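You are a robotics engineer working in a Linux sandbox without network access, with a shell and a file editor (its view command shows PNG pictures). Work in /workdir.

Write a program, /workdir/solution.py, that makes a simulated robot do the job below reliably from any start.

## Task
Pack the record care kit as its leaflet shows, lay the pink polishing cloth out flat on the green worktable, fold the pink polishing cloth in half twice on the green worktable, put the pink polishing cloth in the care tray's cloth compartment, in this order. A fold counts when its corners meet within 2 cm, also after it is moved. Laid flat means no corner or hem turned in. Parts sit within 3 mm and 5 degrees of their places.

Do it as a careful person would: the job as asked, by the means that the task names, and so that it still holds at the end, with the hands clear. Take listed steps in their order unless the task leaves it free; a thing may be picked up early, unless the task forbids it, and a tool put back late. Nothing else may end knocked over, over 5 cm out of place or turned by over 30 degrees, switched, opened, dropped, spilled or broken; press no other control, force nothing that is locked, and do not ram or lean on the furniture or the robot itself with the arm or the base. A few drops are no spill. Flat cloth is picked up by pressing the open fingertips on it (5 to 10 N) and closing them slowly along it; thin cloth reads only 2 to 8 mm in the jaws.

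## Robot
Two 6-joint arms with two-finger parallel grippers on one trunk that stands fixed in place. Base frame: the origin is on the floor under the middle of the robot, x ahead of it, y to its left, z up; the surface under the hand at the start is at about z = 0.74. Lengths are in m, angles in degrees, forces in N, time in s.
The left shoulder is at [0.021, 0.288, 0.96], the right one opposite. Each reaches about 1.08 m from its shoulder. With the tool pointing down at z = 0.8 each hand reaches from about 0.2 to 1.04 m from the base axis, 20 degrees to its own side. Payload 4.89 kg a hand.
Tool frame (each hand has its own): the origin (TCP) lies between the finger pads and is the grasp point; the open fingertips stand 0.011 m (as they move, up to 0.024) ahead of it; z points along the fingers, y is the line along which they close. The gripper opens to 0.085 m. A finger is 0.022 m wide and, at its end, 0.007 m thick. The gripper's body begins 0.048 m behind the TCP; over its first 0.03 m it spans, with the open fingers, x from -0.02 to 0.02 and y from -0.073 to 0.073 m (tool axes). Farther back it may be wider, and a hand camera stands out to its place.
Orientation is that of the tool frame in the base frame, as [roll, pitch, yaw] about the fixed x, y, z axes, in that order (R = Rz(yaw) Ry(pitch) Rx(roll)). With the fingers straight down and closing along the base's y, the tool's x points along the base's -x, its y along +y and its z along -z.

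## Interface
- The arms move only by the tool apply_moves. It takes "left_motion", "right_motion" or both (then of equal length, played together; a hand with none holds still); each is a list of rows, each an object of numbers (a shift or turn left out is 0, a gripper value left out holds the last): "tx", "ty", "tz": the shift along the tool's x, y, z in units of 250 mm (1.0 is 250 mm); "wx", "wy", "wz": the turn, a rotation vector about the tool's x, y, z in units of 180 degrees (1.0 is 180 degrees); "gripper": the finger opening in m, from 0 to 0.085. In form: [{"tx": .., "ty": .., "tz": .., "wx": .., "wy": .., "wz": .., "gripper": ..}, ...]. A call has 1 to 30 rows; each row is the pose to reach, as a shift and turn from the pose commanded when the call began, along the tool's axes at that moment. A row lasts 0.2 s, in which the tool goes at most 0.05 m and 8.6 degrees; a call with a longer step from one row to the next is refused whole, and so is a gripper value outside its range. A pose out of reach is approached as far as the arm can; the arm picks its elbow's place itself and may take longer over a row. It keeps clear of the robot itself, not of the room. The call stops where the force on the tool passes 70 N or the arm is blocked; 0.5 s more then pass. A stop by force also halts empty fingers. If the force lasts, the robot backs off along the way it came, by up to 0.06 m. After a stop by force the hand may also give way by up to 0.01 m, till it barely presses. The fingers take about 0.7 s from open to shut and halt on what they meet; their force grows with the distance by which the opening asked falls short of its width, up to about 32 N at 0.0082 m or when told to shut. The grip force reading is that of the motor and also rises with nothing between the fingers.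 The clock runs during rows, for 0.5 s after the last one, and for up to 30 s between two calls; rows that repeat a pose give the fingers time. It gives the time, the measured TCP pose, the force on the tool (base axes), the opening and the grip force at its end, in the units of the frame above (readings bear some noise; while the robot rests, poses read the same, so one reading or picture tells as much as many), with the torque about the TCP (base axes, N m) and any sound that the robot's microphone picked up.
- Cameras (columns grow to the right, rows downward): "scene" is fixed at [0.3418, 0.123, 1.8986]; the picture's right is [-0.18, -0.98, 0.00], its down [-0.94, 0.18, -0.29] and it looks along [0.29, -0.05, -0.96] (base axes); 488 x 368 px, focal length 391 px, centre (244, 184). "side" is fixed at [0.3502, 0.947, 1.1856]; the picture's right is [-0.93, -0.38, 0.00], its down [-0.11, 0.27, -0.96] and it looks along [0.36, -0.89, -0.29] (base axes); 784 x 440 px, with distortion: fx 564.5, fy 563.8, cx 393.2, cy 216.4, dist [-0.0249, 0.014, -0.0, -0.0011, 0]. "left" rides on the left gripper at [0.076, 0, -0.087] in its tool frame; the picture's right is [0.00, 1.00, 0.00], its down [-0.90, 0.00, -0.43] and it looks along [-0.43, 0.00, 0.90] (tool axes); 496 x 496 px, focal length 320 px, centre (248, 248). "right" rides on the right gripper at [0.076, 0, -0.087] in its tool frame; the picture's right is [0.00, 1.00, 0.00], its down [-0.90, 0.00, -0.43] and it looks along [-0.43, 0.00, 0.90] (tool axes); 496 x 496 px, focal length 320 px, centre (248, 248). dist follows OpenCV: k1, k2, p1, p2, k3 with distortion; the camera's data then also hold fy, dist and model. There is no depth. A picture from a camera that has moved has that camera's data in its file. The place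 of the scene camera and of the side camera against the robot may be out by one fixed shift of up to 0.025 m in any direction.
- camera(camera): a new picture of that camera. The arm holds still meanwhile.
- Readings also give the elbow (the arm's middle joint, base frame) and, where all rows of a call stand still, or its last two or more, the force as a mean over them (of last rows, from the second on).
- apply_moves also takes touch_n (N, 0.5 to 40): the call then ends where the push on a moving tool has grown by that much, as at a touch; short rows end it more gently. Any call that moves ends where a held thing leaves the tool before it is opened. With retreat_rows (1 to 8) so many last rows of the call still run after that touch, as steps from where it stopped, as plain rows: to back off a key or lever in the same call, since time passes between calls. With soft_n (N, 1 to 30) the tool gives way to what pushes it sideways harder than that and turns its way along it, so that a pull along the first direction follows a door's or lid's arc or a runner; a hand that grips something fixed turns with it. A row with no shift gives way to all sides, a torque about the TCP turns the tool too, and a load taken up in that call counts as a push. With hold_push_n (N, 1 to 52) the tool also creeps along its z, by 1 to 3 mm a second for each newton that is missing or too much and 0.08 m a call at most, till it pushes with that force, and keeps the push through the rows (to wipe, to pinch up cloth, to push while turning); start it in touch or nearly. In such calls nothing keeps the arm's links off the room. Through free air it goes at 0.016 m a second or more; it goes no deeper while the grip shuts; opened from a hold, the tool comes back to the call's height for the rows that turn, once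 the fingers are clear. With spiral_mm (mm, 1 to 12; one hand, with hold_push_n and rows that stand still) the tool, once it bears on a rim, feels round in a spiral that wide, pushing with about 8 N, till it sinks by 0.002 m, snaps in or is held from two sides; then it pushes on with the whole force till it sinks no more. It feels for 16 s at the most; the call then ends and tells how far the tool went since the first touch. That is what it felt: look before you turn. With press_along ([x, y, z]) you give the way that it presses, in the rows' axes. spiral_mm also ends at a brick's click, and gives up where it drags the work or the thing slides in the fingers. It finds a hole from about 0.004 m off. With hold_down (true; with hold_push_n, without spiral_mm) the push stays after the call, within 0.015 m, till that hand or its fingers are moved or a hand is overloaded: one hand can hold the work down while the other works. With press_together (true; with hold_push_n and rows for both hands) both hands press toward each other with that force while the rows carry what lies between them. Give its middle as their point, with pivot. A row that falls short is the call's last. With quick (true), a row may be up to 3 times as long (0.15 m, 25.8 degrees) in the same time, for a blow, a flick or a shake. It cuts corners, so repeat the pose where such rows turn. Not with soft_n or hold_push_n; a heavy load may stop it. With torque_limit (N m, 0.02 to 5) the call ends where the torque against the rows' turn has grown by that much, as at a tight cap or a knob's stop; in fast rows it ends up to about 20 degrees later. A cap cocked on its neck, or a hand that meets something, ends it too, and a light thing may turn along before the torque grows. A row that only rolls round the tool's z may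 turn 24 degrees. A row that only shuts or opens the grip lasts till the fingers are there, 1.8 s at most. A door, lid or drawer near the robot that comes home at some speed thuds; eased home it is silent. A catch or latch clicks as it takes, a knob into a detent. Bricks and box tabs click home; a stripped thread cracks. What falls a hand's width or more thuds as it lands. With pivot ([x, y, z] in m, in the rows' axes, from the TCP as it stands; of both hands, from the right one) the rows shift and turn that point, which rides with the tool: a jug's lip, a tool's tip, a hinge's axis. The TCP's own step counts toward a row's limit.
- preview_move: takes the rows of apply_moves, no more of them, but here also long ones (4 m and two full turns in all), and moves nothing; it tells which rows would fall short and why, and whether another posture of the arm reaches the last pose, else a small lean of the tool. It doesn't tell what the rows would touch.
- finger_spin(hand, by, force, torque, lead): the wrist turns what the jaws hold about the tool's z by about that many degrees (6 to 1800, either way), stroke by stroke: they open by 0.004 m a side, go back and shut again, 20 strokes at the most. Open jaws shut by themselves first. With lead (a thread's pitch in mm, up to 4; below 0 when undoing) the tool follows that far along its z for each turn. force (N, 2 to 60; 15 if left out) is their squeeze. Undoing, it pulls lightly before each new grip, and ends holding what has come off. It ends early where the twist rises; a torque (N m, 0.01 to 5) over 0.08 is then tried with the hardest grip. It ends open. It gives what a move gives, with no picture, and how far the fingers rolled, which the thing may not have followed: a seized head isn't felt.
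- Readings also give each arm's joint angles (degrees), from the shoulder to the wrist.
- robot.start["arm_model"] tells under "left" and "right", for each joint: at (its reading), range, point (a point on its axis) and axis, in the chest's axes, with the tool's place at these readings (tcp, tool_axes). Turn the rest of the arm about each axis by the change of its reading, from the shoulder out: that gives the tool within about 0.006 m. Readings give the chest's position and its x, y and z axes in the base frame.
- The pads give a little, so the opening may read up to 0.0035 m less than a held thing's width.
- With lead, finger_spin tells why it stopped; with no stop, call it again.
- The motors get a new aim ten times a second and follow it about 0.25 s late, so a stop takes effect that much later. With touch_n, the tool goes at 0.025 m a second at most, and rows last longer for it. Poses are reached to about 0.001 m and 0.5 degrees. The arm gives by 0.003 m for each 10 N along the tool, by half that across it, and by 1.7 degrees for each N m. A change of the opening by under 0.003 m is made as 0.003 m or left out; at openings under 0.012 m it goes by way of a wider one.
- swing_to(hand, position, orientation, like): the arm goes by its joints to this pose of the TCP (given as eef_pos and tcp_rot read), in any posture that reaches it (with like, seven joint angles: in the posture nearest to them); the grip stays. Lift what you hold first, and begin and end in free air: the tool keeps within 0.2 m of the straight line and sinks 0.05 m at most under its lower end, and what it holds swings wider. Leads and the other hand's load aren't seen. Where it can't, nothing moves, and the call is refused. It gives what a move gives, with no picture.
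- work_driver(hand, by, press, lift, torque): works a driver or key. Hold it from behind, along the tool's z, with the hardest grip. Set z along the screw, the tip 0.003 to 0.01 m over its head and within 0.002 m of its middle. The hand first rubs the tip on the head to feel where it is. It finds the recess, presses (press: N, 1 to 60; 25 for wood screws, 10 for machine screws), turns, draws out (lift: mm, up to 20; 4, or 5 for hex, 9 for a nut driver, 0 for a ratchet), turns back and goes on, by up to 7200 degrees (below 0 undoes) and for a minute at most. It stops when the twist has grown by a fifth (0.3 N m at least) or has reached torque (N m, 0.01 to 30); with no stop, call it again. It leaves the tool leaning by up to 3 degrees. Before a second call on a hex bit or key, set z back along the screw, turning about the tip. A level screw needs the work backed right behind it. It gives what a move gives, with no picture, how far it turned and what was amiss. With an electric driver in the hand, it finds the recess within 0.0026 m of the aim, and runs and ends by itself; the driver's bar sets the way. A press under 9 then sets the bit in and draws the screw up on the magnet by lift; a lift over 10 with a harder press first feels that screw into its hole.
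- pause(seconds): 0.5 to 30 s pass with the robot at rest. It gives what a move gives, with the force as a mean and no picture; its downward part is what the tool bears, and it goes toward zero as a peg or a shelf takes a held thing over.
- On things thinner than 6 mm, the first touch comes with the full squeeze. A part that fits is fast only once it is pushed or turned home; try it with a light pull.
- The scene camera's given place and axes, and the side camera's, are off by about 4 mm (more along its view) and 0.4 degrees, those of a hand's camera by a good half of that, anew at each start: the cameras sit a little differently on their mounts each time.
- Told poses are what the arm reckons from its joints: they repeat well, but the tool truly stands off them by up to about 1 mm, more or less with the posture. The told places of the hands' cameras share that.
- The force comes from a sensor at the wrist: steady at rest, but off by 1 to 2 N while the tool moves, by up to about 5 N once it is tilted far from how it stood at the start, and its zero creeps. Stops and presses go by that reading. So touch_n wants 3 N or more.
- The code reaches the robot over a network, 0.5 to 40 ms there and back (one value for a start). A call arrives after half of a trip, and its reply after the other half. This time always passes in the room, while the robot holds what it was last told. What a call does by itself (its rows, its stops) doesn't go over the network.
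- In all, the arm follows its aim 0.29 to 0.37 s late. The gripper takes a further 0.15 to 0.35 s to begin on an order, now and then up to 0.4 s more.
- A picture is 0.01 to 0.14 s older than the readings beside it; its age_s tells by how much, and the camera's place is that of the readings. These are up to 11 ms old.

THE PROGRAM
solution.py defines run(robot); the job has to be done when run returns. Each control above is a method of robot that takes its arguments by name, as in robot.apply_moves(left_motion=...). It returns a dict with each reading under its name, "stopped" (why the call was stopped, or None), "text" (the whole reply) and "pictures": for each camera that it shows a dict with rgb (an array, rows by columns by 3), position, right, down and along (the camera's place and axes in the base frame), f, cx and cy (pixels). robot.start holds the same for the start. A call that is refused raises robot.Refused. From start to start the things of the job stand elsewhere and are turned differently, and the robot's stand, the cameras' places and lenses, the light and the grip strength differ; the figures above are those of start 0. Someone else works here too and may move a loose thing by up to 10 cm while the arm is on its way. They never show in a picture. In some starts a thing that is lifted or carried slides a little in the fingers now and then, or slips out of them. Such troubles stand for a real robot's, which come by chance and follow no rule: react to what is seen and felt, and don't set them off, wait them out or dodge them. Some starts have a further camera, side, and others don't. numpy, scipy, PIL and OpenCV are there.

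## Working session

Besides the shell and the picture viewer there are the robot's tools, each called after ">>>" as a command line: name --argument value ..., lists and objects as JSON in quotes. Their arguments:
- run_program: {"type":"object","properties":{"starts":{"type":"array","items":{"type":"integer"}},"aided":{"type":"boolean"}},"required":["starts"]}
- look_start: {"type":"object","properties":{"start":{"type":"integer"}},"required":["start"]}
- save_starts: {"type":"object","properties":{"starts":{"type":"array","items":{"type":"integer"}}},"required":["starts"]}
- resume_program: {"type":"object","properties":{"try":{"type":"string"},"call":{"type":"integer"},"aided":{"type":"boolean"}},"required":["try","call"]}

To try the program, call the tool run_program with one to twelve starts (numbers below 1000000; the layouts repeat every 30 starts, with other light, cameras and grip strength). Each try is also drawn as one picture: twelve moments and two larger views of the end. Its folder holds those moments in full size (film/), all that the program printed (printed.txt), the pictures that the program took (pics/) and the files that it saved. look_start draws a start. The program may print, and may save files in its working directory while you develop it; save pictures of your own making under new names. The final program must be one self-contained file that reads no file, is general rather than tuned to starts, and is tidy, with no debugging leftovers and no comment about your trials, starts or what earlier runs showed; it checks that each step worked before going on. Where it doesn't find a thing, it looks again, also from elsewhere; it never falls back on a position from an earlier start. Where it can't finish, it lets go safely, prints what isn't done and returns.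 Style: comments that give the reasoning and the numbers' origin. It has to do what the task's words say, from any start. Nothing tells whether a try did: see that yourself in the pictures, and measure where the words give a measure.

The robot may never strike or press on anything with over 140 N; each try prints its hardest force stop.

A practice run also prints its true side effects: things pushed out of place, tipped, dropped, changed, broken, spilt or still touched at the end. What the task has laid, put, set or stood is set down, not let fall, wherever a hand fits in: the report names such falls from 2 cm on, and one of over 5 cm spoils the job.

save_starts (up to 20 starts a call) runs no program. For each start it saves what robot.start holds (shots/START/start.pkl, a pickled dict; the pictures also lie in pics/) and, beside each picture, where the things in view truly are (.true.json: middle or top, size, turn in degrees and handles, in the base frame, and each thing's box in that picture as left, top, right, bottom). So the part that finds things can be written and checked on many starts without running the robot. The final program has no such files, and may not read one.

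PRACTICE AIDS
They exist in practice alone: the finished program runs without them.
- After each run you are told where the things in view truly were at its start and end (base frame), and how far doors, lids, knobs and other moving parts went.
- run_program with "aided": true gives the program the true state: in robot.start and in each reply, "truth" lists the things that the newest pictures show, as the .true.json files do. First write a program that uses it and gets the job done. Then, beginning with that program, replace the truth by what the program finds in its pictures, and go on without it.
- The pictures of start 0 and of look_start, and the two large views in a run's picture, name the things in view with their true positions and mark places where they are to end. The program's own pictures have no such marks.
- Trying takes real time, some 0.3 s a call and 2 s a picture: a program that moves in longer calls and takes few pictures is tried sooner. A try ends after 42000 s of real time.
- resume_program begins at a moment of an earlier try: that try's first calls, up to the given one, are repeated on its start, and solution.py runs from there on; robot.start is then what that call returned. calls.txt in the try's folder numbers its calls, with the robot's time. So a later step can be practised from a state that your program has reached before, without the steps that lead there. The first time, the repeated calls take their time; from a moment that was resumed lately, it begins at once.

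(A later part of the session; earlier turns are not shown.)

```bash
cd /workdir; cat src/44_search.py src/50_bench.py
```

```text
# ------------------------------------------------------------------------------------------------
# Finding the parts
# ------------------------------------------------------------------------------------------------

# True sightings score from 1.1 (the mirror-bright weight in shade) to 2.3, chance matches up to about 1.
SURE, DOUBTFUL = 1.6, 0.8


def likeness(part, frame, views, shifts=np.zeros((1, 3)), sharp=True):
    """How well the views show the part there, for each shift; about 2 for a true sighting.

    Its colours count up to 1 and its edges a little more. Its own colour all round it counts against.
    """
    total, cover = 0.0, 0.0
    for view in views:
        eye = apply(inverse(frame), view.eye)
        points, colours, facing = (values[::1 if sharp else 3] for values in part.skin_from(eye))
        pixels = view.project(apply(frame, points) + shifts[:, None])
        weight = facing / np.bincount(colours, facing)[colours] ** 0.6      # small marks tell much
        total = total + view.odds_at(pixels, colours) @ weight / weight.sum()
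        cover = cover + view.sees(pixels) @ facing / facing.sum()

        points, ways = (values[::1 if sharp else 2] for values in part.edges_from(eye))
        drawn, normal = view.normals(apply(frame, points), ways @ frame[:3, :3].T)
        pixels = view.project(apply(frame, points) + shifts[:, None])
        doubled = np.column_stack([normal[:, 0] ** 2 - normal[:, 1] ** 2, 2 * normal[:, 0] * normal[:, 1]])
        edges = (view.sample(view.grain[0 if sharp else 1], pixels) * doubled).sum(-1) * view.sees(pixels)

        outward = toward(np.arange(0, 360, 20))
        around = pixels[:, (drawn @ outward).argmax(0)] + 5 * outward.T
        total = total + 2 * edges.mean(1) - view.odds_at(around, part.main_colour).mean(1)
    return total / np.maximum(cover, 0.7)


def resting(part, place, rotation, ground):
    """The part's frame with its middle over that place and its lowest point on the ground."""
    middle = UP * part.height / 2
    rise = -((part.edge - middle) @ rotation[2]).min()
    return pose(np.array([*place[:2], ground + rise]) - rotation @ middle, rotation)


def attitudes(part, tumbled):
    """Ways in which the part may rest: standing, and if `tumbled` lying or upside down."""
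    headings = [spin(UP, yaw) for yaw in np.arange(0, 360, 15.0)]
    distinct = headings[:1] if part.round else headings if part.marks else headings[:12]
    if not tumbled:
        return distinct
    sides = [spin([0, 1, 0], 90)] if part.round else [spin([1, 0, 0], 90)]
    if not part.round and part.size[0] < 2 * part.height:       # a stubby box may stand on end too
        sides.append(spin([0, 1, 0], 90))
    return ([heading @ side for side in sides for heading in headings]
            + [heading @ spin([1, 0, 0], 180) for heading in distinct[:12]])


def square_of_shifts(span, step):
    steps = np.arange(-span, span + step / 2, step)
    return np.array([(x, y, 0) for x in steps for y in steps])


def slide(part, frames, views, shifts):
    """Each frame at its best shift, as (score, frame), best first."""
    results = []
    for frame in frames:
        scores = likeness(part, frame, views, shifts, sharp=False)
        results.append((scores.max(), shifted(frame, shifts[scores.argmax()])))
    return sorted(results, key=lambda result: -result[0])


def plausible_score(part, frame, views, grounds):
    """Likeness, less a toll for floating, sinking or leaning."""
    lowest = apply(frame, part.edge)[:, 2].min()
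    astray = max(min(grounds) - 0.002 - lowest, lowest - max(grounds) - 0.002, 0)
    tilt = angle_between(frame[:3, 2], UP)
    toll = np.interp(tilt, [0, 0.1, 40, 70, 110, 150], [0, 0.12, 0.12, 0.2, 0.2, 0.5])
    return likeness(part, frame, views)[0] - 20 * astray - toll


def fit_part(part, frames, views, grounds):
    """The best pose near one of these frames, as (score, frame). A part may lean on an edge, so tilts are tried too."""
    nearby = square_of_shifts(0.006, 0.002)
    ranked = slide(part, frames, views, nearby)[:3]
    middle, rotation = part.middle(ranked[0][1]), ranked[0][1][:3, :3]
    standing = angle_between(rotation[:, 2], UP) < 45
    level = swing(rotation[:, 2], UP) @ rotation
    if standing:
        leaning = [resting(part, middle, spin([*toward(heading), 0], tilt) @ level, min(grounds))
                   for tilt in ((13, 26) if part.radius < 0.025 else (14,)) for heading in range(0, 360, 30)]
        ranked += slide(part, leaning, views, nearby)[:3]
    fits = [refine(part, frame, views, reaches=(4, 3, 2, 2)) for _, frame in ranked]
    if standing:
        # Set square on a ground, as most parts stand, it has fewer unknowns and is found more exactly.
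        fits = [frame for frame in fits if angle_between(frame[:3, 2], UP) > 5]
        for ground in grounds:
            frame = slide(part, [resting(part, middle, level, ground)], views, 1.5 * nearby)[0][1]
            fits.append(refine(part, frame, views, (0, 1, 5), (4, 3, 2, 2)))
    return max(((plausible_score(part, frame, views, grounds), frame) for frame in fits), key=lambda fit: fit[0])


def colour_peaks(part, views, plan, allowed, count):
    """Spots of about the part's size that have its colours. Glare may spoil a view, so the best one counts too."""
    names = {name for name in part.colours if name not in ("white", "label", "velvet")}
    names = names - {"black"} if len(names) > 1 else names
    width = part.size.min() / plan.cell
    heats = []
    for view in views:
        image, seen = plan.straighten(view, np.max([view.odds(name) for name in names], 0), BOARD_Z + 0.02)
        image = image * seen * allowed
        heats.append(cv2.GaussianBlur(image, (0, 0), 0.3 * width) - cv2.GaussianBlur(image, (0, 0), 1.2 * width))
    heat = np.sort(heats, axis=0)[-2:].mean(0) * allowed
    peaks = []
    while len(peaks) < count and heat.max() > 0.05:
        peaks.append((heat.max(), plan.place(np.unravel_index(heat.argmax(), plan.shape))))
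        heat[dist(plan.points, peaks[-1][1]) < part.radius + 0.012] = 0
    return [place for _, place in peaks]


def grounds_at(place, tray):
    """The heights on which something may rest there."""
    beyond = outside(TRAY_SIZE, apply(inverse(tray), [*place[:2], 0]))
    return (TABLE_Z, BOARD_Z) if beyond > 0.01 else (BOARD_Z, POCKET_FLOOR, FOAM_TOP, TRAY_TOP)


def table_outline(views, plan):
    """Where the table top is: the hull of everything green that lies at its height."""
    green = np.zeros(plan.shape, bool)
    for view in views:
        image, seen = plan.straighten(view, view.odds("table"), TABLE_Z)
        green |= ndimage.binary_opening(seen & (image > 0.7), iterations=3)
    mask = np.zeros(plan.shape, np.uint8)
    if green.any():
        cv2.fillConvexPoly(mask, cv2.convexHull(np.argwhere(green)[:, ::-1].astype(np.int32)), 1)
    return mask > 0


def fit_at(part, place, views, tray):
    """The best pose of the part near that place, as (score, frame); tumbled ones only if need be."""
    grounds = grounds_at(place, tray)
    shifts = square_of_shifts(0.012 + 0.25 * max(part.height, part.size.max()), 0.003)
    fits = []
    for tumbled in (False, True):
        frames = [resting(part, place, rotation, np.mean(grounds)) for rotation in attitudes(part, tumbled)]
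        fits.append(fit_part(part, [frame for _, frame in slide(part, frames, views, shifts)[:3]], views, grounds))
        if fits[-1][0] > SURE:
            break
    return max(fits, key=lambda fit: fit[0])


def search_parts(parts, views, tray, known, on_tray=False, hints=()):
    """Look for these parts at the hinted places, then all over the views.

    Two parts can't share a place, so the best fits go first.
    """
    plan = Plan(*WORK_AREA, 0.003)
    points = np.dstack([plan.points, np.full(plan.shape, BOARD_Z + 0.02)])
    allowed = table_outline(views, plan) & (on_tray | (outside(TRAY_SIZE, apply(inverse(tray), points)) > 0.003))

    def occupy(part, frame):
        near = dist(points, frame[:3, 3]) < 0.1
        allowed[near] &= part.distance(apply(inverse(frame), points[near])) > 0.004

    for other, frame in known.items():
        occupy(other, frame)
    sightings = []
    # Grey, black and brown are also the colours of glare and shade, so those parts come last.
    for part in sorted(parts, key=lambda part: {"velvet": 1, "silver": 2, "black": 3}.get(part.colours[0], 0)):
        for place in [*hints, *colour_peaks(part, views, plan, allowed, 4)]:
            score, frame = fit_at(part, place, views, tray)
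            sightings.append((score, part, frame))
            if score > SURE:
                occupy(part, frame)
                break
    found = {}
    for score, part, frame in sorted(sightings, key=lambda sighting: -sighting[0]):
        free = all(dist(other.middle(there), part.middle(frame)) > 0.35 * (part.size.min() + other.size.min())
                   for other, there in {**known, **found}.items())
        if score > DOUBTFUL and part not in found and free:
            found[part] = frame
    return found




# ------------------------------------------------------------------------------------------------
# What is known of the bench
# ------------------------------------------------------------------------------------------------

SAFE_Z = 0.89                       # the TCP's height at which shut fingers pass over the tall bottle
PARKED = {"left": tool([0.40, 0.60, 1.05]), "right": tool([0.42, -0.45, 1.05])}
TRAY_MET = 0.35                     # a true fit meets about 0.7 of the tray's borders, a false one under 0.2


def overlook(point, height, yaw=0.0, lean=12.0):
    """A tool pose whose camera is that high over the table and has the point clear of the fingers."""
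    frame = tool(np.zeros(3), yaw, lean * toward(yaw))
    eye = np.array([*(np.asarray(point)[:2] - 0.03 * height * toward(yaw)), TABLE_Z + height])
    return shifted(frame, eye - apply(frame, CAMERA_IN_TOOL[:3, 3]))


@functools.lru_cache(maxsize=None)
def hand_points(opening):
    """Points over the gripper, its camera and the wrist, for clearance checks; the first 60 are on a fingertip."""
    weights = np.array([np.prod(np.where(list(itertools.product((0, 1), repeat=3)), mix, 1 - np.array(mix)), 1)
                        for mix in itertools.product((0, 0.33, 0.67, 1), (0, 0.25, 0.5, 0.75, 1), (0, 0.5, 1))])
    camera = [(x, y, z) for z in (-0.072, -0.125) for x in (0.04, 0.10) for y in (-0.028, 0.028)]
    wrist = [(x, y, z) for z in (-0.16, -0.30) for x in (-0.06, 0.06) for y in (-0.06, 0.06)]
    return np.vstack([weights @ block for block in [*hand_blocks(opening), np.array(camera), np.array(wrist)]])


class Bench:
    """The tray and the parts as last seen, and the cameras that see them."""

    def __init__(self, robot):
        self.robot = robot
        self.arms = Arms(robot)
        self.mount = {hand: np.eye(4) for hand in HANDS}
        self.tray = None
        self.loose = {}             # part -> frame
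        self.packed = []
        self.wide_views = []

    def look(self, hand):
        picture = self.robot.camera(camera=hand)["pictures"][hand]
        return View(picture, self.mount[hand], self.arms.gap(hand))

    def view_from(self, hand, frame):
        """Go there over the top of everything, and take a picture."""
        here = self.arms.aim[hand]
        way = [at_height(here, SAFE_Z)] if here[2, 3] < SAFE_Z - 0.005 else []
        self.arms.travel(**{hand: way + [frame]})
        return self.look(hand)

    def places(self):
        return {**self.loose, **{part: self.tray @ part.pocket for part in self.packed}}

    def clearance(self, points, but=None):
        """The least distance of these points from the parts and the tray."""
        local = apply(inverse(self.tray), points)
        foam, cloth = (outside(size, local - [x, 0, 0]) for x, size in (FOAM_BAY, CLOTH_BAY))
        walls = np.maximum(outside(TRAY_SIZE, local), -np.minimum(foam, cloth))
        least = min(block_distance(across, local[:, 2] - top).min()
                    for across, top in ((walls, TRAY_TOP), (foam, FOAM_TOP), (cloth, POCKET_FLOOR)))
        for part, frame in self.places().items():
            near = points[dist(points, part.middle(frame)) < np.hypot(part.radius, part.height / 2) + 0.03]
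            if part is not but and len(near):
                least = min(least, part.distance(apply(inverse(frame), near)).min())
        return least

    def without_parts(self, view, extra=()):
        """A copy of the view in which the known parts block the sight."""
        other = copy.copy(view)
        other.clear = view.clear.copy()
        for part, frame in [*self.places().items(), *extra]:
            other.hide(apply(frame, part.edge))
        return other

    def track_tray(self, views, held=()):
        """Bring the tray's place up to date, searching if it has been moved; False if it isn't to be seen."""
        def fit_from(frame):
            self.tray = frame
            return refine_tray(frame, [self.without_parts(view, held) for view in views], self.packed)[::2]

        before = self.tray
        fits = [] if before is None else [fit_from(before)]
        if not fits or fits[0][1] < 1.5 * TRAY_MET:
            fits.append(fit_from(search_tray(views, self.packed, before)))
        frame, met = max(fits, key=lambda fit: fit[1])
        # In deep shade few borders are met; then it does if the search comes out at the old place.
        seen = met > TRAY_MET or (before is not None and dist(fits[1][0][:3, 3], before[:3, 3]) < 0.003)
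        self.tray = frame if seen else before
        return seen

    def calibrate(self, hand, far_views):
        """A hand camera sits some millimetres off its told place, more than the pockets' 1 mm of play.

        Seen from three sides, the tray gives its own place and the camera's seat together.
        """
        for _ in range(3):
            middle = apply(self.tray, [FOAM_BAY[0], 0, 0])[:2]
            slack = self.arms.slack_yaw(hand, middle)
            views = [self.view_from(hand, tool([*(middle + 0.04 * toward(slack + yaw)), z], slack + yaw))
                     for yaw, z in ((-100, 0.90), (5, 0.95), (110, 0.89))]
            frame, mount, met = refine_tray(self.tray, views + far_views, self.packed, mount=self.mount[hand])
            if min(refine_tray(frame, [view], self.packed, reaches=(2,))[2] for view in views) > TRAY_MET:
                self.tray, self.mount[hand] = frame, mount
                return
            # The views disagree, so the tray was moved meanwhile.
            for view in views + far_views:
                view.frame = view.told @ self.mount[hand]
            far_views = [self.view_from(hand, overlook(middle, 0.42))]
            self.track_tray(far_views)
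        raise GiveUp("the tray could not be measured")

    def overview(self, round_number=0):
        """Views of the right half of the table from high up; each further round stands elsewhere."""
        offset = 0.07 * toward(137 * round_number) * (round_number > 0)
        middle = np.array([0.53, -0.20]) if self.tray is None else self.tray[:2, 3] - [0.08, 0]
        spots = [middle + offset + [0, y] for y in (-0.14, 0.03, 0.20, 0.37)[:3 + (round_number > 0)]]
        spots.sort(key=lambda spot: spot[1] * np.sign(middle[1] - self.arms.aim["right"][1, 3] + 1e-6))
        self.wide_views = [self.view_from("right", overlook(spot, 0.42)) for spot in spots]
        return self.wide_views

    def take_stock(self):
        """Find the tray, calibrate the right camera on it and find the parts."""
        self.arms.travel(grip={hand: WIDE_OPEN for hand in HANDS}, left=PARKED["left"],
                         right=overlook([0.53, -0.34], 0.42))
        for round_number in range(4):
            views = self.overview(round_number)
            if self.track_tray(views):
                self.calibrate("right", views)
                self.loose = search_parts(KIT, views, self.tray, {})
                return
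        raise GiveUp("the tray was not found")

    def recheck(self, views):
        """Drop what these views should show and don't, and look in them for what is missing."""
        for part, frame in list(self.loose.items()):
            shown = [view for view in views if view.sees(view.project(apply(frame, part.edge))).mean() > 0.8]
            if shown:
                score, frame = slide(part, [frame], shown, square_of_shifts(0.004, 0.001))[0]
                if likeness(part, frame, shown)[0] < DOUBTFUL:
                    del self.loose[part]
        missing = [part for part in KIT if part not in self.places()]
        if missing:
            self.loose.update(search_parts(missing, views, self.tray, self.places()))

    def is_seated(self, part, views):
        """Whether the views show the part down in its pocket; one on the rim stands 10 mm higher."""
        home = self.tray @ part.pocket
        frame = refine(part.seated, home, views, (0, 1) if part.round else (0, 1, 5), (4, 3, 2))
        return (dist(frame[:3, 3], home[:3, 3]) < 0.0025 and turn_between(frame, home) < 4
                and likeness(part.seated, frame, views)[0] > DOUBTFUL)

    def hunt(self, part):
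        """Search the table and the tray for a lost part, from new places each time."""
        for round_number in range(4):
            views = self.overview(round_number)
            self.track_tray(views)
            self.recheck(views)
            if part not in self.loose:
                self.loose.update(search_parts([part], views, self.tray, self.places(), on_tray=True))
            if part in self.loose:
                return
        raise GiveUp(f"the {part.name} was not found")
```

```bash
cd /workdir; cat src/55_pack.py; cat dev/p1.py dev/p2.py dev/build.sh dev/shim.py
```

```text
# ------------------------------------------------------------------------------------------------
# Packing
# ------------------------------------------------------------------------------------------------

SQUEEZE = 0.008                     # asking for this much under a part's width gives the full grip
RELEASE = 0.007                     # the jaws open by this much to let go between close neighbours
MOST_LEAN = 56.0                    # leaning further, the gripper's body would meet the table

# frame: the TCP's pose in the part's frame; aside: how far off centre the open jaws come down.
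Grasp = collections.namedtuple("Grasp", "frame width aside merit")


def backed_off(frame, distance):
    return shifted(frame, -distance * frame[:3, 2])


def lean_of(rotation):
    """How far a tool's fingers point away from straight down."""
    return angle_between(rotation[:3, 2], -UP)


def standing_grasps(part):
    """From straight above, at the part's own grip; higher up or off the middle only where room is short."""
    sides = [(yaw, part.grip_width, 0.0) for yaw in range(0, 360, 15 if part.round else 180)]
    if not part.round:
        sides += [(yaw, width, shift) for yaw in (0, 180) for width, shift in
                  ((part.grip_width, part.size[0] / 4), (part.grip_width, -part.size[0] / 4))]
        sides += [(yaw, part.size[0], 0.0) for yaw in (90, 270) if part.size[0] < 0.07]
    for (yaw, width, shift), rise in itertools.product(sides, (0.0, 0.005)):
        position = [shift, 0, part.grip_height + rise + fingertip(width)]
        yield Grasp(pose(position, spin(UP, yaw) @ DOWN), width, 0.0,
                    -0.003 * ((rise > 0) + (shift != 0) + (width != part.grip_width)))


def tumbled_grasps(part, frame):
    """For a part that lies on its side or its top.

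    Best is a hand that leans toward the part's top: a quarter turn about the closing line then stands
    the part up. Where there is no room for that, any grasp serves to move it to a free place.
    """
    axis, ground = frame[:3, 2], apply(frame, part.edge)[:, 2].min()
    if not part.round:
        lines = [line for line in frame[:3, :3].T if abs(line[2]) < 0.6]
    elif axis[2] < -0.7:
        lines = [frame[:3, :3] @ [*toward(yaw), 0] for yaw in range(0, 180, 30)]
    else:
        lines = [unit(np.cross(UP, axis))]
    rolls = part.round and axis[2] >= -0.7
    for line, side, lean, share in itertools.product(lines, (1, -1), (54, 45, 20, 0, -20, -45),
                                                     (0.42, 0.22, 0.62, 0.88) if rolls else (0.5,)):
        along = spin(line, lean) @ unit(line * line[2] - UP)
        hand = pose(apply(frame, UP * share * part.height),
                    np.column_stack([np.cross(side * line, along), side * line, along]))
        rise = ground + 0.002 - apply(hand, hand_points(0.03)[:60, :] * [1, 0, 1])[:, 2].min()
        hand = backed_off(hand, max(rise, 0.0) / -along[2])
        skin = apply(inverse(hand) @ frame, part.skin)
        between = skin[(abs(skin[:, 0]) < 0.012) & (skin[:, 2] < 0.020)]
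        if len(between) and np.ptp(between[:, 1]) < 0.075:
            grasp = inverse(frame) @ hand
            tilt = angle_between(next_attitude(frame[:3, :3], grasp)[:, 2], UP)
            merit = 1e-4 * (angle_between(axis, UP) - tilt) + 0.002 * hand[2, 0] - 0.004 * abs(share - 0.42)
            for aside in (0.0, 0.004, -0.004) if rolls else (0.0,):     # a cylinder rolls into the jaws
                yield Grasp(grasp, np.ptp(between[:, 1]), aside, merit - abs(aside))


def next_attitude(rotation, grasp):
    """The most upright way in which a part that is held like that can be set down squarely."""
    options = []
    for face in np.vstack([np.eye(3), -np.eye(3)]):
        if abs(face[2]) < 0.5:      # on its side: the one that is most nearly up, the jaws staying level
            face = unit(face - grasp[:3, 1] * (face @ grasp[:3, 1]) + 1e-6 * UP)
        attitude = swing(rotation @ face, UP) @ rotation
        lean = lean_of(attitude @ grasp[:3, :3])
        options.append((lean > MOST_LEAN, round(-face[2]), lean, attitude))
    return min(options, key=lambda option: option[:3])[3]


class Packer:
    """Puts the parts in their pockets with the right hand."""

    def __init__(self, bench):
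        self.bench, self.arms = bench, bench.arms
        self.part = None            # the part in the jaws,
        self.held = None            # its pose in the tool's frame,
        self.width = 0.0            # and its width between the pads

    def pack_all(self):
        bench, tries = self.bench, collections.Counter()
        while len(bench.packed) < len(KIT) or not self.all_seated():
            part = next(part for part in KIT if part not in bench.packed)
            tries[part] += 1
            if tries[part] > 12:
                raise GiveUp(f"the {part.name} could not be packed")
            self.pack(part, tries[part])

    def all_seated(self):
        """A last look at the whole kit; what isn't seated counts as loose again."""
        bench = self.bench
        middle = apply(bench.tray, [FOAM_BAY[0], 0, 0])
        doubted = list(bench.packed)
        for offset in ([0.02, 0], [-0.03, 0.07], [0.07, -0.07]):
            view = bench.view_from("right", overlook(middle[:2] + offset, 0.27))
            bench.track_tray([view])
            doubted = [part for part in doubted if not bench.is_seated(part, [view])]
            if not doubted:
                return True
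        for part in doubted:
            self.unpack(part)
        return False

    def unpack(self, part):
        self.bench.packed.remove(part)
        self.bench.loose[part] = self.bench.tray @ part.pocket

    def pack(self, part, attempt):
        """One go at a part. If anything is amiss it ends with the hand empty and up, for a new look."""
        if part not in self.bench.loose:
            self.bench.hunt(part)
        view = self.look_over(part, attempt)
        if view is None or not self.pick(part, view):
            return
        if not self.insert() and self.holding():
            self.set_down()
        if self.part is not None:       # it has slipped out, and is searched for in the next go
            self.let_go(self.width + RELEASE)

    def look_over(self, part, attempt):
        """A view of the part from above and a little aside, from a new side in each attempt.

        None if the part has gone, or if it sits in its pocket after all.
        """
        bench = self.bench
        place = part.middle(bench.loose.pop(part))[:2]
        aside = 0.05 * toward(bearing(bench.tray[:2, 3] - place) + 100 * (attempt - 1))
        view = bench.view_from("right", overlook(place + aside, 0.29))
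        bench.track_tray([view])
        if dist(place, apply(bench.tray, part.pocket[:3, 3])[:2]) < 0.01 and bench.is_seated(part, [view]):
            bench.packed.append(part)
            return None
        bench.loose.update(search_parts([part], [view], bench.tray, bench.places(), hints=[place]))
        bench.recheck([view])
        return view if part in bench.loose else None

    # Choosing the grasp

    def seats(self, part, grasp, width):
        """Tool poses that have the part in its pocket and room to let go, best first, each with its merit."""
        bench, options = self.bench, []
        points = hand_points(round(width + RELEASE, 3))
        middle = apply(bench.tray, [FOAM_BAY[0], 0, 0])
        for yaw in range(0, 360, 15 if part.round else 180):
            frame = bench.tray @ part.pocket @ pose(np.zeros(3), spin(UP, yaw)) @ grasp
            if self.arms.wrist_allows("right", frame) and lean_of(frame) < 20:
                room = bench.clearance(apply(frame, points), part)
                merit = (min(room, 0.002)
                         - 0.004 * dist(apply(frame, CAMERA_IN_TOOL[:3, 3])[:2], middle[:2])   # a view of the tray
                         - 3e-6 * abs(self.arms.split("right", frame)[1])
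                         - 0.002 * (not part.round and bool(part.marks) and yaw == 180))       # labels all one way
                if room > -0.0005:
                    options.append((merit, frame))
        return sorted(options, key=lambda option: -option[0])

    def choose_grasp(self, part, frame):
        """The best grasp that has room and is within reach, and the opening to come down with."""
        bench, options = self.bench, []
        standing = angle_between(frame[:3, 2], UP) < 50
        ground = apply(frame, part.edge)[:, 2].min()
        for grasp in standing_grasps(part) if standing else tumbled_grasps(part, frame):
            hand = frame @ grasp.frame @ pose([0, grasp.aside, 0])
            if not self.arms.wrist_allows("right", hand):
                continue
            merit = grasp.merit - 4e-6 * abs(self.arms.split("right", hand)[1])
            if standing and not part.round:
                merit += max([seat[0] for seat in self.seats(part, grasp.frame, grasp.width)], default=-0.01)
            for play in (0.016, 0.011, 0.006):
                opening = round(min(grasp.width + play, WIDE_OPEN), 3)
                points = apply(hand, hand_points(opening))
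                # The way in counts too: the fingertips pass all points behind their last place.
                points = np.vstack([points] + [points[:240] - back * hand[:3, 2] for back in (0.015, 0.03)])
                room = bench.clearance(points, part)
                if points[:, 2].min() > ground + 0.0005 and room > -0.001:
                    options.append((merit + min(room, play / 2) - 0.01 * (room < 0.001), hand, grasp, opening))
        for _, hand, grasp, opening in sorted(options, key=lambda option: -option[0])[:60]:
            if self.arms.can_reach(right=[at_height(hand, SAFE_Z), backed_off(hand, 0.04), hand]):
                return grasp, opening
        raise GiveUp(f"there is no room to take the {part.name}")

    # The moves

    def holding(self):
        """The pads give by up to 3.5 mm; empty, the jaws close by the whole squeeze."""
        left = "left the tool" in (self.arms.reply["stopped"] or "")
        return not left and self.arms.gap("right") > self.width - 0.0055

    def let_go(self, opening):
        """Open and draw straight back, then up."""
        self.arms.set_grip(right=min(opening, WIDE_OPEN))
        self.part = None
        here = self.arms.aim["right"]
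        back = backed_off(here, 0.04)
        self.arms.move(right=[backed_off(here, 0.015), back, at_height(back, max(SAFE_Z, back[2, 3] + 0.02))],
                       settle=1)

    def pick(self, part, far_view):
        """Take the part. False if the hand is still empty."""
        bench, arms = self.bench, self.arms
        for _ in range(3):
            frame = bench.loose[part]
            grasp, opening = self.choose_grasp(part, frame)
            # The last look is from just over the part, so that it can hardly have been moved since.
            proud = -apply(inverse(grasp.frame), part.edge)[:, 2].min() + fingertip(opening)
            hover = backed_off(frame @ grasp.frame, proud + 0.014)
            here = arms.aim["right"]
            level = max(SAFE_Z, hover[2, 3])
            arms.travel(grip={"right": opening},
                        right=[at_height(here, max(level, here[2, 3])), at_height(hover, level), hover])
            found = self.confirm(part, frame, far_view, bench.look("right"))
            if found is None:
                return False
            if dist(found[:3, 3], frame[:3, 3]) < 0.012 and turn_between(found, frame) < 12:
                break
        else:
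            return False
        hand = found @ grasp.frame @ pose([0, grasp.aside, 0])
        arms.move(right=backed_off(hand, proud + 0.005))
        arrived = arms.move(right=hand, step=0.01, options={"touch_n": 5})
        if arrived or dist(arms.pose("right")[:3, 3], hand[:3, 3]) < 0.003:
            self.width = grasp.width
            arms.set_grip(right=self.width - SQUEEZE)
            if self.holding() and arms.gap("right") < self.width + 0.004:
                # The jaws centre the part between them; along the pads it stays where it was.
                miss = apply(inverse(arms.pose("right")), hand[:3, 3]) * [1, 0, 1]
                self.part, self.held = part, pose(miss) @ inverse(grasp.frame)
                del bench.loose[part]
                return True
        self.let_go(opening)
        return False

    def confirm(self, part, frame, far_view, view):
        """The part's pose from both views; None if the near one doesn't show it there any more."""
        bench = self.bench
        _, alone = fit_at(part, part.middle(frame), [view], bench.tray)
        _, found = fit_part(part, [frame, alone], [far_view, view], grounds_at(frame[:3, 3], bench.tray))
        score, score_alone = (likeness(part, fit, [view])[0] for fit in (found, alone))
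        if score < max(DOUBTFUL, score_alone - 0.4):
            bench.loose[part] = alone
            return None
        if part.round:
            found[:3, :3] = swing(frame[:3, 2], found[:3, 2]) @ frame[:3, :3]
        bench.loose[part] = found
        return found

    def carry(self, goal):
        """Take the part to over its goal, as low as it safely goes, as one does with what could drop."""
        arms, start = self.arms, self.arms.aim["right"]
        points = np.vstack([hand_points(round(self.width, 3))[::3], apply(self.held, self.part.edge[::2])])
        line = [start] + arms.line("right", start, goal, arms.rows_needed("right", start, goal, 0.035, 7.5))
        for foot in np.arange(TRAY_TOP + 0.02, 0.92, 0.005):
            way = [shifted(frame, UP * (foot - apply(frame, points)[:, 2].min())) for frame in line]
            if (way[0][2, 3] > start[2, 3] - 0.02
                    and self.bench.clearance(np.vstack([apply(frame, points) for frame in way])) > 0.012):
                break
        first = at_height(start, min(way[0][2, 3], start[2, 3] + 0.01))
        return arms.move(right=[first, *way], settle=1) and self.holding()

    def look_at_held(self, view):
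        """Bring the part's pose in the jaws up to date: it may have slid along the pads or turned on them."""
        part, hand = self.part, self.arms.pose("right")
        kept = refine(part, hand @ self.held, [view], (0, 1), (4, 3, 2))
        shifts = square_of_shifts(0.016, 0.002)[:, [0, 2, 1]] @ hand[:3, :3].T
        turned = [hand @ pose(np.zeros(3), spin([0, 1, 0], angle)) @ self.held for angle in range(-24, 25, 6)]
        slid = max((refine(part, frame, [view], reaches=(4, 3, 2)) for _, frame in slide(part, turned, [view], shifts)[:3]),
                   key=lambda frame: likeness(part, frame, [view])[0])
        if likeness(part, slid, [view])[0] > likeness(part, kept, [view])[0] + 0.25:
            self.held = inverse(hand) @ slid
        elif dist(kept[:3, 3], (hand @ self.held)[:3, 3]) < 0.002:
            self.held = inverse(hand) @ kept

    def insert(self):
        """Put the held part in its pocket and let go. False if it is still held, or lost on the way."""
        bench, arms, part = self.bench, self.arms, self.part
        for _ in range(4):
            seats = self.seats(part, inverse(self.held), self.width)
            if not seats or not self.carry(seats[0][1]):
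                return False
            home = inverse(bench.tray) @ seats[0][1] @ self.held
            view = bench.look("right")
            self.look_at_held(view)
            if not bench.track_tray([view], [(part, arms.pose("right") @ self.held)]):
                return False
            goal = bench.tray @ home @ inverse(self.held)
            if dist(goal[:2, 3], arms.aim["right"][:2, 3]) < 0.006 and turn_between(goal, arms.aim["right"]) < 5:
                break
        else:
            return False

        def standing_proud():
            return arms.pose("right")[2, 3] - goal[2, 3]

        way = [at_height(goal, arms.aim["right"][2, 3]), shifted(goal, UP * (POCKET_DEPTH + 0.004))]
        if not (arms.move(right=way, step=0.02) and self.holding()):
            return False
        arms.move(right=shifted(goal, -UP * 0.0005), step=0.0025, options={"touch_n": 4})
        # A part that has entered only needs pushing on; feeling round would drag the light tray about.
        if 0.0015 < standing_proud() < POCKET_DEPTH - 0.0015 and self.holding():
            arms.move(right=at_height(arms.aim["right"], goal[2, 3] - 0.0005), step=0.002, options={"touch_n": 7})
        if standing_proud() > 0.003 and self.holding():
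            arms.play({"right": [arms.aim["right"]] * 3}, hold_push_n=8, spiral_mm=4)
        if standing_proud() > 0.003 and self.holding():
            arms.move(right=shifted(arms.aim["right"], UP * 0.025), step=0.015)
            return False
        self.let_go(self.width + RELEASE)
        view = bench.look("right")
        bench.packed.append(part)
        bench.track_tray([view])
        if not bench.is_seated(part, [view]):
            self.unpack(part)
        return True

    def free_spots(self):
        """Flat, bare places for the held part, as (x, y, ground): near ones with room all round first."""
        here, part = self.arms.aim["right"][:2, 3], self.part
        plan, spots = Plan(here - 0.35, here + 0.35, 0.005), []
        reach = np.hypot(part.radius, part.height / 4)
        for name, ground in (("table", TABLE_Z), ("board", BOARD_Z)):
            bare = np.any([seen & (odds > 0.5) for odds, seen in
                           (plan.straighten(view, view.odds(name), ground) for view in self.bench.wide_views)], 0)
            room = ndimage.distance_transform_edt(np.pad(bare, 1))[1:-1:3, 1:-1:3] * plan.cell - reach
            spots += [(dist(place, here) - 4 * min(free, 0.04), np.array([*place, ground]))
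                      for place, free in zip(plan.points[::3, ::3][room > 0.008], room[room > 0.008])]
        return [spot for _, spot in sorted(spots, key=lambda spot: spot[0])]

    def set_down(self):
        """Set the held part on a free place, as upright as the grasp allows, to be taken afresh."""
        bench, arms, part = self.bench, self.arms, self.part
        attitude = next_attitude((arms.aim["right"] @ self.held)[:3, :3], inverse(self.held))
        yaws = [0, 45, -45, 90, -90, 135, -135, 180]
        if attitude[2, 2] < 0.7:        # lying, its top should point away from the robot for the next grasp
            yaws.sort(key=lambda yaw: abs(wrap(bearing(attitude[:, 2]) + yaw)))
        opening = min(self.width + 0.015, WIDE_OPEN)
        points = np.vstack([hand_points(round(opening, 3)), apply(self.held, part.edge)])
        for spot, yaw in itertools.product(self.free_spots()[:400:3], yaws):
            frame = resting(part, spot, spin(UP, yaw) @ attitude, spot[2])
            goal = frame @ inverse(self.held)
            if (arms.wrist_allows("right", goal) and bench.clearance(apply(goal, points)) > 0.02
                    and arms.can_reach(right=[shifted(arms.aim["right"], UP * 0.05), shifted(goal, UP * 0.05), goal])):
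                break
        else:
            raise GiveUp(f"there is no free place to set down the {part.name}")
        if self.carry(goal):
            arms.move(right=shifted(goal, UP * 0.016), step=0.02)
            arms.move(right=shifted(goal, -UP * 0.012), step=0.003, options={"touch_n": 3.5})
            self.let_go(opening)
            bench.loose[part] = frame

trace(Packer, 'pack', 'pick', 'insert', 'set_down', 'all_seated', 'look_over', enter=True)
trace(Bench, 'hunt', 'calibrate', 'take_stock', enter=True)
trace(Packer, 'choose_grasp', 'carry', 'confirm'); trace(Bench, 'is_seated'); trace(None, 'search_parts')
_tt = Bench.track_tray
def _tt2(self, *a):
    r = _tt(self, *a); t = TRUTH.get('record care tray')
    if t and self.tray is not None:
        e = (self.tray[:2, 3] - t['centre'][:2]) * 1000
        if not r or np.hypot(*e) > 2.2: log('  TRAYOFF', r, e.round(1))
    return r
Bench.track_tray = _tt2
_fa = fit_at
def fit_at(part, *a):
    r = _fa(part, *a); t = TRUTH.get(TN[part.name])
    log('  fit', part.name, '%.2f' % r[0], _short(r[1]), *([((part.middle(r[1]) - t['centre']) * 1000).round(1), t['tilt']] if t else [])); return r
_lh = Packer.look_at_held
def _lh2(self, view):
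    old = self.held; _lh(self, view); t = TRUTH.get(TN[self.part.name]); H = self.arms.pose('right'); m = self.part.middle
    log('  HELD', self.part.name, 'change', ((m(self.held) - m(old)) * 1000).round(1), '%.1f' % turn_between(old, self.held), *(['true', ((apply(inverse(H), t['centre']) - m(old)) * 1000).round(1), t['tilt']] if t else []))
    _pickle.dump(old, open('held%03d.pkl' % SPY[0].n, 'wb'))
Packer.look_at_held = _lh2
def run(robot):
    r = Spy(robot); SPY.append(r); bench = Bench(r)
    try:
        bench.take_stock(); _pickle.dump(bench.mount, open('mount.pkl', 'wb'))
        Packer(bench).pack_all()
    except GiveUp as e: log('GIVEUP', e)
    except Exception:
        import traceback; log('CRASH', traceback.format_exc())
    r.camera('scene'); report_parts()
def run(robot):
    r = Spy(robot); a = Arms(r); out = {}
    a.travel(left=PARKED['left'], right=tool([0.50, -0.30, 0.92]))
    def why(**g):
        tr = a.route(g, step=0.25, turn=60.0)
        t = robot.preview_move(**{h + '_motion': a.rows(h, k) for h, k in tr.items()})['text']
        return '.' if 'fall short' not in t else 'B' if 'body' in t else 'x'
    for yaw in (0, 90, -90):
        log('yaw', yaw)
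        for x in np.arange(0.26, 0.45, 0.02):
            log('%.2f' % x, ''.join(why(right=[tool([x, y, 0.89], yaw), tool([x, y, 0.785], yaw)]) for y in np.arange(0.12, -0.60, -0.03)))
    for lean in ((10, 0), (-10, 0), (0, 10), (0, -10)):
        log(lean, ''.join(why(right=[tool([.365, y, 0.89], 90, lean), tool([.365, y, 0.785], 90, lean)]) for y in np.arange(0.12, -0.60, -0.03)))
    log('z', ''.join(why(right=[tool([.365, -.34, 0.95], 90), tool([.365, -.34, z], 90)]) for z in np.arange(0.94, 0.75, -0.01)))
    log(r.last['right_joint angles'])
#!/bin/bash
cd /workdir; cat $(ls src/*.py | grep -v 90_run) dev/shim.py dev/trace.py "$@" > solution.py

# ---- development shim (not part of the final program)
import time as _time, pickle as _pickle, os as _os
np.set_printoptions(precision=4, suppress=True, linewidth=220)
_log = open('log.txt', 'w', buffering=1)
def log(*a): print(*a, file=_log)
TRUTH = {}
class Spy:
    """Wraps the robot: logs calls, keeps the truth, saves pictures with their data."""
    def __init__(s, robot):
        s._r = robot; s.Refused = robot.Refused; s.n = 0; s.t0 = _time.time(); s.tag = ''
        s.start = dict(robot.start); s.note(robot.start); s.last = s.start; s.calls = 0
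        if 'left_eef_pos' not in s.start:
            s.start.update(robot.pause(seconds=0.5))
        if 'arm_model' not in s.start:
            s.start['arm_model'] = {'left': {'point': [[0.06, 0.42, 0]]}, 'right': {'point': [[0.06, -0.42, 0]]}}
        s.meta = []
    def note(s, r):
        for t in r.get('truth', []) or []: TRUTH[t['name']] = t
    def camera(s, camera):
        r = s._r.camera(camera=camera); s.note(r); s.calls += 1
        p = r['pictures'][camera]; s.n += 1
        _pickle.dump(dict(pic={k: (cv2.imencode('.png', v)[1] if k == 'rgb' else v) for k, v in p.items()}, camera=camera, truth=r.get('truth'), all=dict(TRUTH), tag=s.tag,
                          last={k: v for k, v in s.last.items() if k not in ('pictures', 'truth', 'text')}), open('v%03d.pkl' % s.n, 'wb'))
        log(' [%d] pic v%03d' % (s.calls, s.n), camera, s.tag)
        return r
    def preview_move(s, **kw):
        r = s._r.preview_move(**kw); s.calls += 1
        if any('fall short' in k for k in r): log(' [%d] preview' % s.calls, r['text'].replace('\n', ' | ')[:300])
        return r
    def __getattr__(s, name):
        f = getattr(s._r, name)
        def call(**kw):
            t0 = _time.time(); r = f(**kw); s.last = r; s.calls += 1
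            hs = [h for h in HANDS if h + '_motion' in kw] or HANDS
            n = len(kw.get(hs[0] + '_motion', []))
            log(' [%d]' % s.calls, name[:5], n, {k: v for k, v in kw.items() if 'motion' not in k} or '', 'real %.0f/%.0f' % (_time.time() - t0, _time.time() - s.t0), 't', r.get('time'), r['stopped'] or '',
                *[(h[0], r[h + '_eef_pos'], r[h + '_tcp_rot'], r[h + '_ft_force'], r[h + '_finger_gap']) for h in hs],
                *[l for l in r['text'].split('\n') if not l.startswith(('time', 'left', 'right', 'chest', 'truth'))])
            return r
        return call
```

```bash
cd /workdir; tail -20 solution.py | head -5; cat dev/trace.py dev/res.sh dev/lg.sh dev/lib.py dev/sh.py; cat dev/g8.py dev/g9.py
```

```text
    T = pose([*t['centre'][:2], 0], spin(UP, t['yaw'])); bad = []
    for p in KIT:
        q = TRUTH.get(TN[p.name])
        if q and (dist(p.middle(T @ p.pocket), q['centre']) > 0.003 or q['tilt'] > 4): bad.append((p.name, q['centre'], q['tilt']))
    log('RESULT parts not seated:', bad)

def _short(x):
    if isinstance(x, Part): return x.name
    if isinstance(x, np.ndarray): return ('T%s/%.0f' % (x[:3, 3].round(4), angle_between(x[:3, 2], UP))) if x.shape == (4, 4) else str(x.round(3)) if x.size < 9 else 'arr'
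    if isinstance(x, (tuple, list)): return '(' + ','.join(map(_short, x[:6])) + ')'
    if isinstance(x, dict): return '{' + ','.join(_short(k) for k in x) + '}'
    if isinstance(x, (float, np.floating)): return '%.4g' % x
    if isinstance(x, (bool, np.bool_, int, str, type(None), np.integer)): return str(x)
    return '.'
SPY = []
def trace(owner, *names, enter=False):
    for name in names:
        def wrap_(f, name=name):
            def g(*a, **k):
                args = ','.join(s for s in map(_short, a) if s != '.')
                if enter:
                    log('>', name, args)
                    if SPY: old, SPY[0].tag = SPY[0].tag, name + ':' + args[:24]
                r = f(*a, **k)
                if enter and SPY: SPY[0].tag = old
                log('<', name, args[:40] if enter else args[:120], '->', _short(r)); return r
            return g
        if owner is None: globals()[name] = wrap_(globals()[name])
        else: setattr(owner, name, wrap_(getattr(owner, name)))
TN = dict(zip([p.name for p in KIT], ['green bubble level', 'walnut record brush', 'purple stylus gel pot', 'black stylus scale', 'silver record weight', 'red stylus box', 'yellow stylus brush', 'orange cleaner bottle', 'blue cleaner bottle', 'brass spindle adapter']))
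def report_parts():
    t = TRUTH.get('record care tray')
    if not t: return
    T = pose([*t['centre'][:2], 0], spin(UP, t['yaw'])); bad = []
    for p in KIT:
        q = TRUTH.get(TN[p.name])
        if q and (dist(p.middle(T @ p.pocket), q['centre']) > 0.003 or q['tilt'] > 4): bad.append((p.name, q['centre'], q['tilt']))
    log('RESULT parts not seated:', bad)
#!/bin/bash
cd /workdir/runs; for d in $1_start*; do echo "== $d $(grep -c 'left the tool' $d/log.txt) slips, $(grep -c '^> pack' $d/log.txt) goes, $(grep -c spiral $d/log.txt) spirals, $(grep -c '^> set_down' $d/log.txt) setdowns, $(grep -c 'is_seated.*False' $d/log.txt) unseated, $(grep -c TRAYOFF $d/log.txt) trayoff"; grep -h -A12 CRASH $d/log.txt | grep -v '^ \[' | cut -c1-200; grep -hE "GIVEUP|RESULT" $d/log.txt | grep -v 'seated: \[\]' | cut -c1-260; done
#!/bin/bash
# compact log view: lg.sh run from to
sed -n "${2:-1},${3:-9999}p" /workdir/runs/$1/log.txt | sed -e 's/real [0-9]*\/[0-9]* //' -e "s/{'quick': True}/Q/" -e 's/  */ /g' | cut -c1-${W:-200}
import sys,glob; sys.path.insert(0,'/workdir/dev')
from util import *
for f in sorted(glob.glob('/workdir/src/*.py')): exec(compile(open(f).read(),f,'exec'))
np.set_printoptions(precision=3,suppress=True,linewidth=200)
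TN=dict(zip([p.name for p in KIT],['green bubble level','walnut record brush','purple stylus gel pot','black stylus scale','silver record weight','red stylus box','yellow stylus brush','orange cleaner bottle','blue cleaner bottle','brass spindle adapter']))
def true_pose(part,t): return pose(np.array(t['centre'])-UP*part.height/2,spin(UP,t['yaw']))
def overlay(V,part,T,size=240,pad=1.25,draw=True):
    c=V.project(part.middle(T)); r=pad*np.hypot(part.radius,part.height/2)*V.focal/max((part.middle(T)-V.eye)@V.frame[:3,2],.05); s=size/2/r
    im=cv2.warpAffine(V.rgb,np.array([[s,0,size/2-s*c[0]],[0,s,size/2-s*c[1]]]),(size,size),flags=cv2.INTER_CUBIC).clip(0,255).astype('u1')
    if draw:
        for p in (V.project(apply(T,part.edges_from(apply(inverse(T),V.eye))[0]))-c)*s+size/2: cv2.circle(im,(int(round(p[0]*4)),int(round(p[1]*4))),3,(0,255,255),-1,cv2.LINE_AA,2)
    return im
def run_views(run):
    try: mount=pickle.load(open(f'/workdir/runs/{run}/mount.pkl','rb'))
    except Exception: mount={h:np.eye(4) for h in HANDS}
    out=[]
    for n,d in enumerate(views(run)):
        if d['camera'] not in HANDS: out.append(None); continue
        V=View(d['pic'],mount[d['camera']],d['last'][d['camera']+'_finger_gap']); V.d=d; V.tag=d['tag']; V.n=n+1; out.append(V)
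    return out
def true_tray(V):
    t=V.d['all']['record care tray']; return pose([*t['centre'][:2],0],spin(UP,t['yaw']))
def recal(run):
    vs=run_views(run); T,m,met=refine_tray(true_tray(vs[0]),vs[:6],mount=np.eye(4),reaches=(7,5,4,3,2,2))
    for V in vs:
        if V is not None and V.d['camera']=='right': V.frame=V.told@m
    return [V for V in vs if V is not None],T,m
def state(V):
    "true tray, packed parts and the frames of the loose ones"
    T=true_tray(V); packed=[]; loose={}
    for p in KIT:
        q=V.d['all'].get(TN[p.name])
        if q and dist(p.middle(T@p.pocket),q['centre'])<0.004: packed.append(p)
        elif q: loose[p]=true_pose(p,q)
    return T,packed,loose
def masked(V,frames):
    o=copy.copy(V); o.clear=V.clear.copy()
    for p,f in frames.items(): o.hide(apply(f,p.edge))
    return o
import sys; from util import *
# sh.py cols scale run:n,n,n ...
cols=int(sys.argv[1]); sc=float(sys.argv[2]); ims=[];lab=[]
for a in sys.argv[3:]:
    r,ns=a.split(':')
    for n in ns.split(','):
        if '-' in n: rng=range(int(n.split('-')[0]),int(n.split('-')[1])+1)
        else: rng=[int(n)]
        for k in rng:
            d=load(f'/workdir/runs/{r}/v{k:03d}.pkl'); ims.append(d['pic']['rgb']); lab.append(f"{r[4:]} v{k} {d['tag']}")
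sheet(ims,cols,scale=sc,labels=lab)
exec(open('g7.py').read().split("vs,T0")[0])
b=Bench.__new__(Bench); b.arms=FakeArms(); b.tray=pose([.65,-.2,0],spin(UP,-90)); b.loose={}; k=Packer(b)
for i,p in enumerate(KIT):
    out=[]
    for packed in (KIT[:i],[q for q in KIT if q is not p]):
      b.packed=packed
      for rise in (0,.003,.006):
        g=pose([0,0,p.grip_height+rise+fingertip(p.grip_width)],DOWN); pts=hand_points(round(p.grip_width+RELEASE,3))
        c=[b.clearance(apply(b.tray@p.pocket@pose(np.zeros(3),spin(UP,y))@g,pts),p) for y in range(0,360,15 if p.round else 180)]
        out.append('%.1f(%d)'%(max(c)*1000,sum(np.array(c)>0.0015)))
    print(p.name,p.grip_height,*out)
from lib import *
P={p.name:p for p in KIT}; w=P['record brush']; ims=[];lab=[]
for r in ('016_start1','016_start21','016_start28','016_start8'):
    vs,T0,m=recal(r); k=0
    for V in vs:
        if 'record brush' in V.tag and k<2:
            q=V.d['all'][TN[w.name]]; F=refine(w,true_pose(w,q),[V],(0,1,5)); k+=1
            ims.append(overlay(V,w,F,370,1.0)); lab.append('%s %d %.2f'%(r,V.n,likeness(w,F,[V])[0]))
sheet(ims,4,labels=lab)
```

>>> run_program --starts '[23]' --aided true

```text
start 23: the program ran to its end; ended at 9 s after 836 calls; force stops 0; side effects: none; picture: runs/017_start23/film.png
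truly, at the start (base frame, m): record care tray middle [0.577, -0.3, 0.761], turned -90.0 degrees; blue cleaner bottle middle [0.332, -0.013, 0.758], turned -179.0 degrees; orange cleaner bottle middle [0.431, -0.51, 0.776], turned 12.0 degrees; yellow stylus brush middle [0.455, -0.167, 0.774], turned 38.0 degrees; silver record weight middle [0.428, 0.013, 0.759], turned 177.0 degrees; black stylus scale middle [0.357, -0.509, 0.76], turned -161.0 degrees; walnut record brush middle [0.365, -0.34, 0.765], turned -94.0 degrees; green bubble level middle [0.357, -0.2, 0.76], turned 4.0 degrees; brass spindle adapter middle [0.43, -0.41, 0.765], turned -88.0 degrees; red stylus box middle [0.443, -0.277, 0.762], turned -9.0 degrees; purple stylus gel pot middle [0.431, -0.346, 0.762], turned 177.0 degrees; pink polishing cloth middle [0.735, 0.251, 0.76], its own corners [[0.726, 0.357, 0.742], [0.747, 0.272, 0.741], [0.82, 0.189, 0.741], [0.645, 0.243, 0.741]], 30% lying open; green worktable top [0.62, -0.28, 0.74], turned -90.0 degrees; care tray's cloth compartment top [0.577, -0.179, 0.755], turned -90.0 degrees; beige work board middle [0.505, -0.3, 0.744], turned -90.0 degrees
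truly, at the end (base frame, m): record care tray middle [0.577, -0.3, 0.761], turned -90.0 degrees; blue cleaner bottle middle [0.332, -0.013, 0.758], turned -179.0 degrees; orange cleaner bottle middle [0.431, -0.51, 0.776], turned 12.0 degrees; yellow stylus brush middle [0.455, -0.167, 0.774], turned 38.0 degrees; silver record weight middle [0.428, 0.013, 0.759], turned 177.0 degrees; black stylus scale middle [0.357, -0.509, 0.76], turned -161.0 degrees; walnut record brush middle [0.365, -0.34, 0.765], turned -94.0 degrees; green bubble level middle [0.357, -0.2, 0.76], turned 4.0 degrees; brass spindle adapter middle [0.43, -0.41, 0.765], turned -88.0 degrees; red stylus box middle [0.443, -0.277, 0.762], turned -9.0 degrees; purple stylus gel pot middle [0.431, -0.346, 0.762], turned 177.0 degrees; pink polishing cloth middle [0.735, 0.251, 0.76], its own corners [[0.726, 0.357, 0.742], [0.747, 0.272, 0.741], [0.82, 0.189, 0.741], [0.645, 0.243, 0.741]], 30% lying open; green worktable top [0.62, -0.28, 0.74], turned -90.0 degrees; care tray's cloth compartment top [0.577, -0.179, 0.755], turned -90.0 degrees; beige work board middle [0.505, -0.3, 0.744], turned -90.0 degrees
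```

```bash
cd /workdir; grep -v '^ \[' runs/017_start23/log.txt; grep -m3 'preview' runs/017_start23/log.txt
```

```text
yaw 0
0.26 .............BBBBBBBBBBB
0.28 .............BBBBBBBBBBB
0.30 ..............BBBBBBBBB.
0.32 ................BBBBB...
0.34 ........................
0.36 ........................
0.38 ........................
0.40 ........................
0.42 ........................
0.44 ........................
yaw 90
0.26 .............BBBBBBBBBBB
0.28 .............BBBBBBBBBBB
0.30 ..............BBBBBBBBB.
0.32 ................BBBBB...
0.34 ........................
0.36 ........................
0.38 ........................
0.40 ........................
0.42 ........................
0.44 ........................
yaw -90
0.26 .............BBBBBBBBBBB
0.28 .............BBBBBBBBBBB
0.30 ..............BBBBBBBBB.
0.32 ................BBBBB...
0.34 ........................
0.36 ........................
0.38 ........................
0.40 ........................
0.42 ........................
0.44 ........................
(10, 0) ........................
(-10, 0) ................BBBBB...
(0, 10) ........................
(0, -10) ........................
z ...................
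[-1.8, 1.8, 0.0, 122.9, 124.7, 90.0, -1.8]
```

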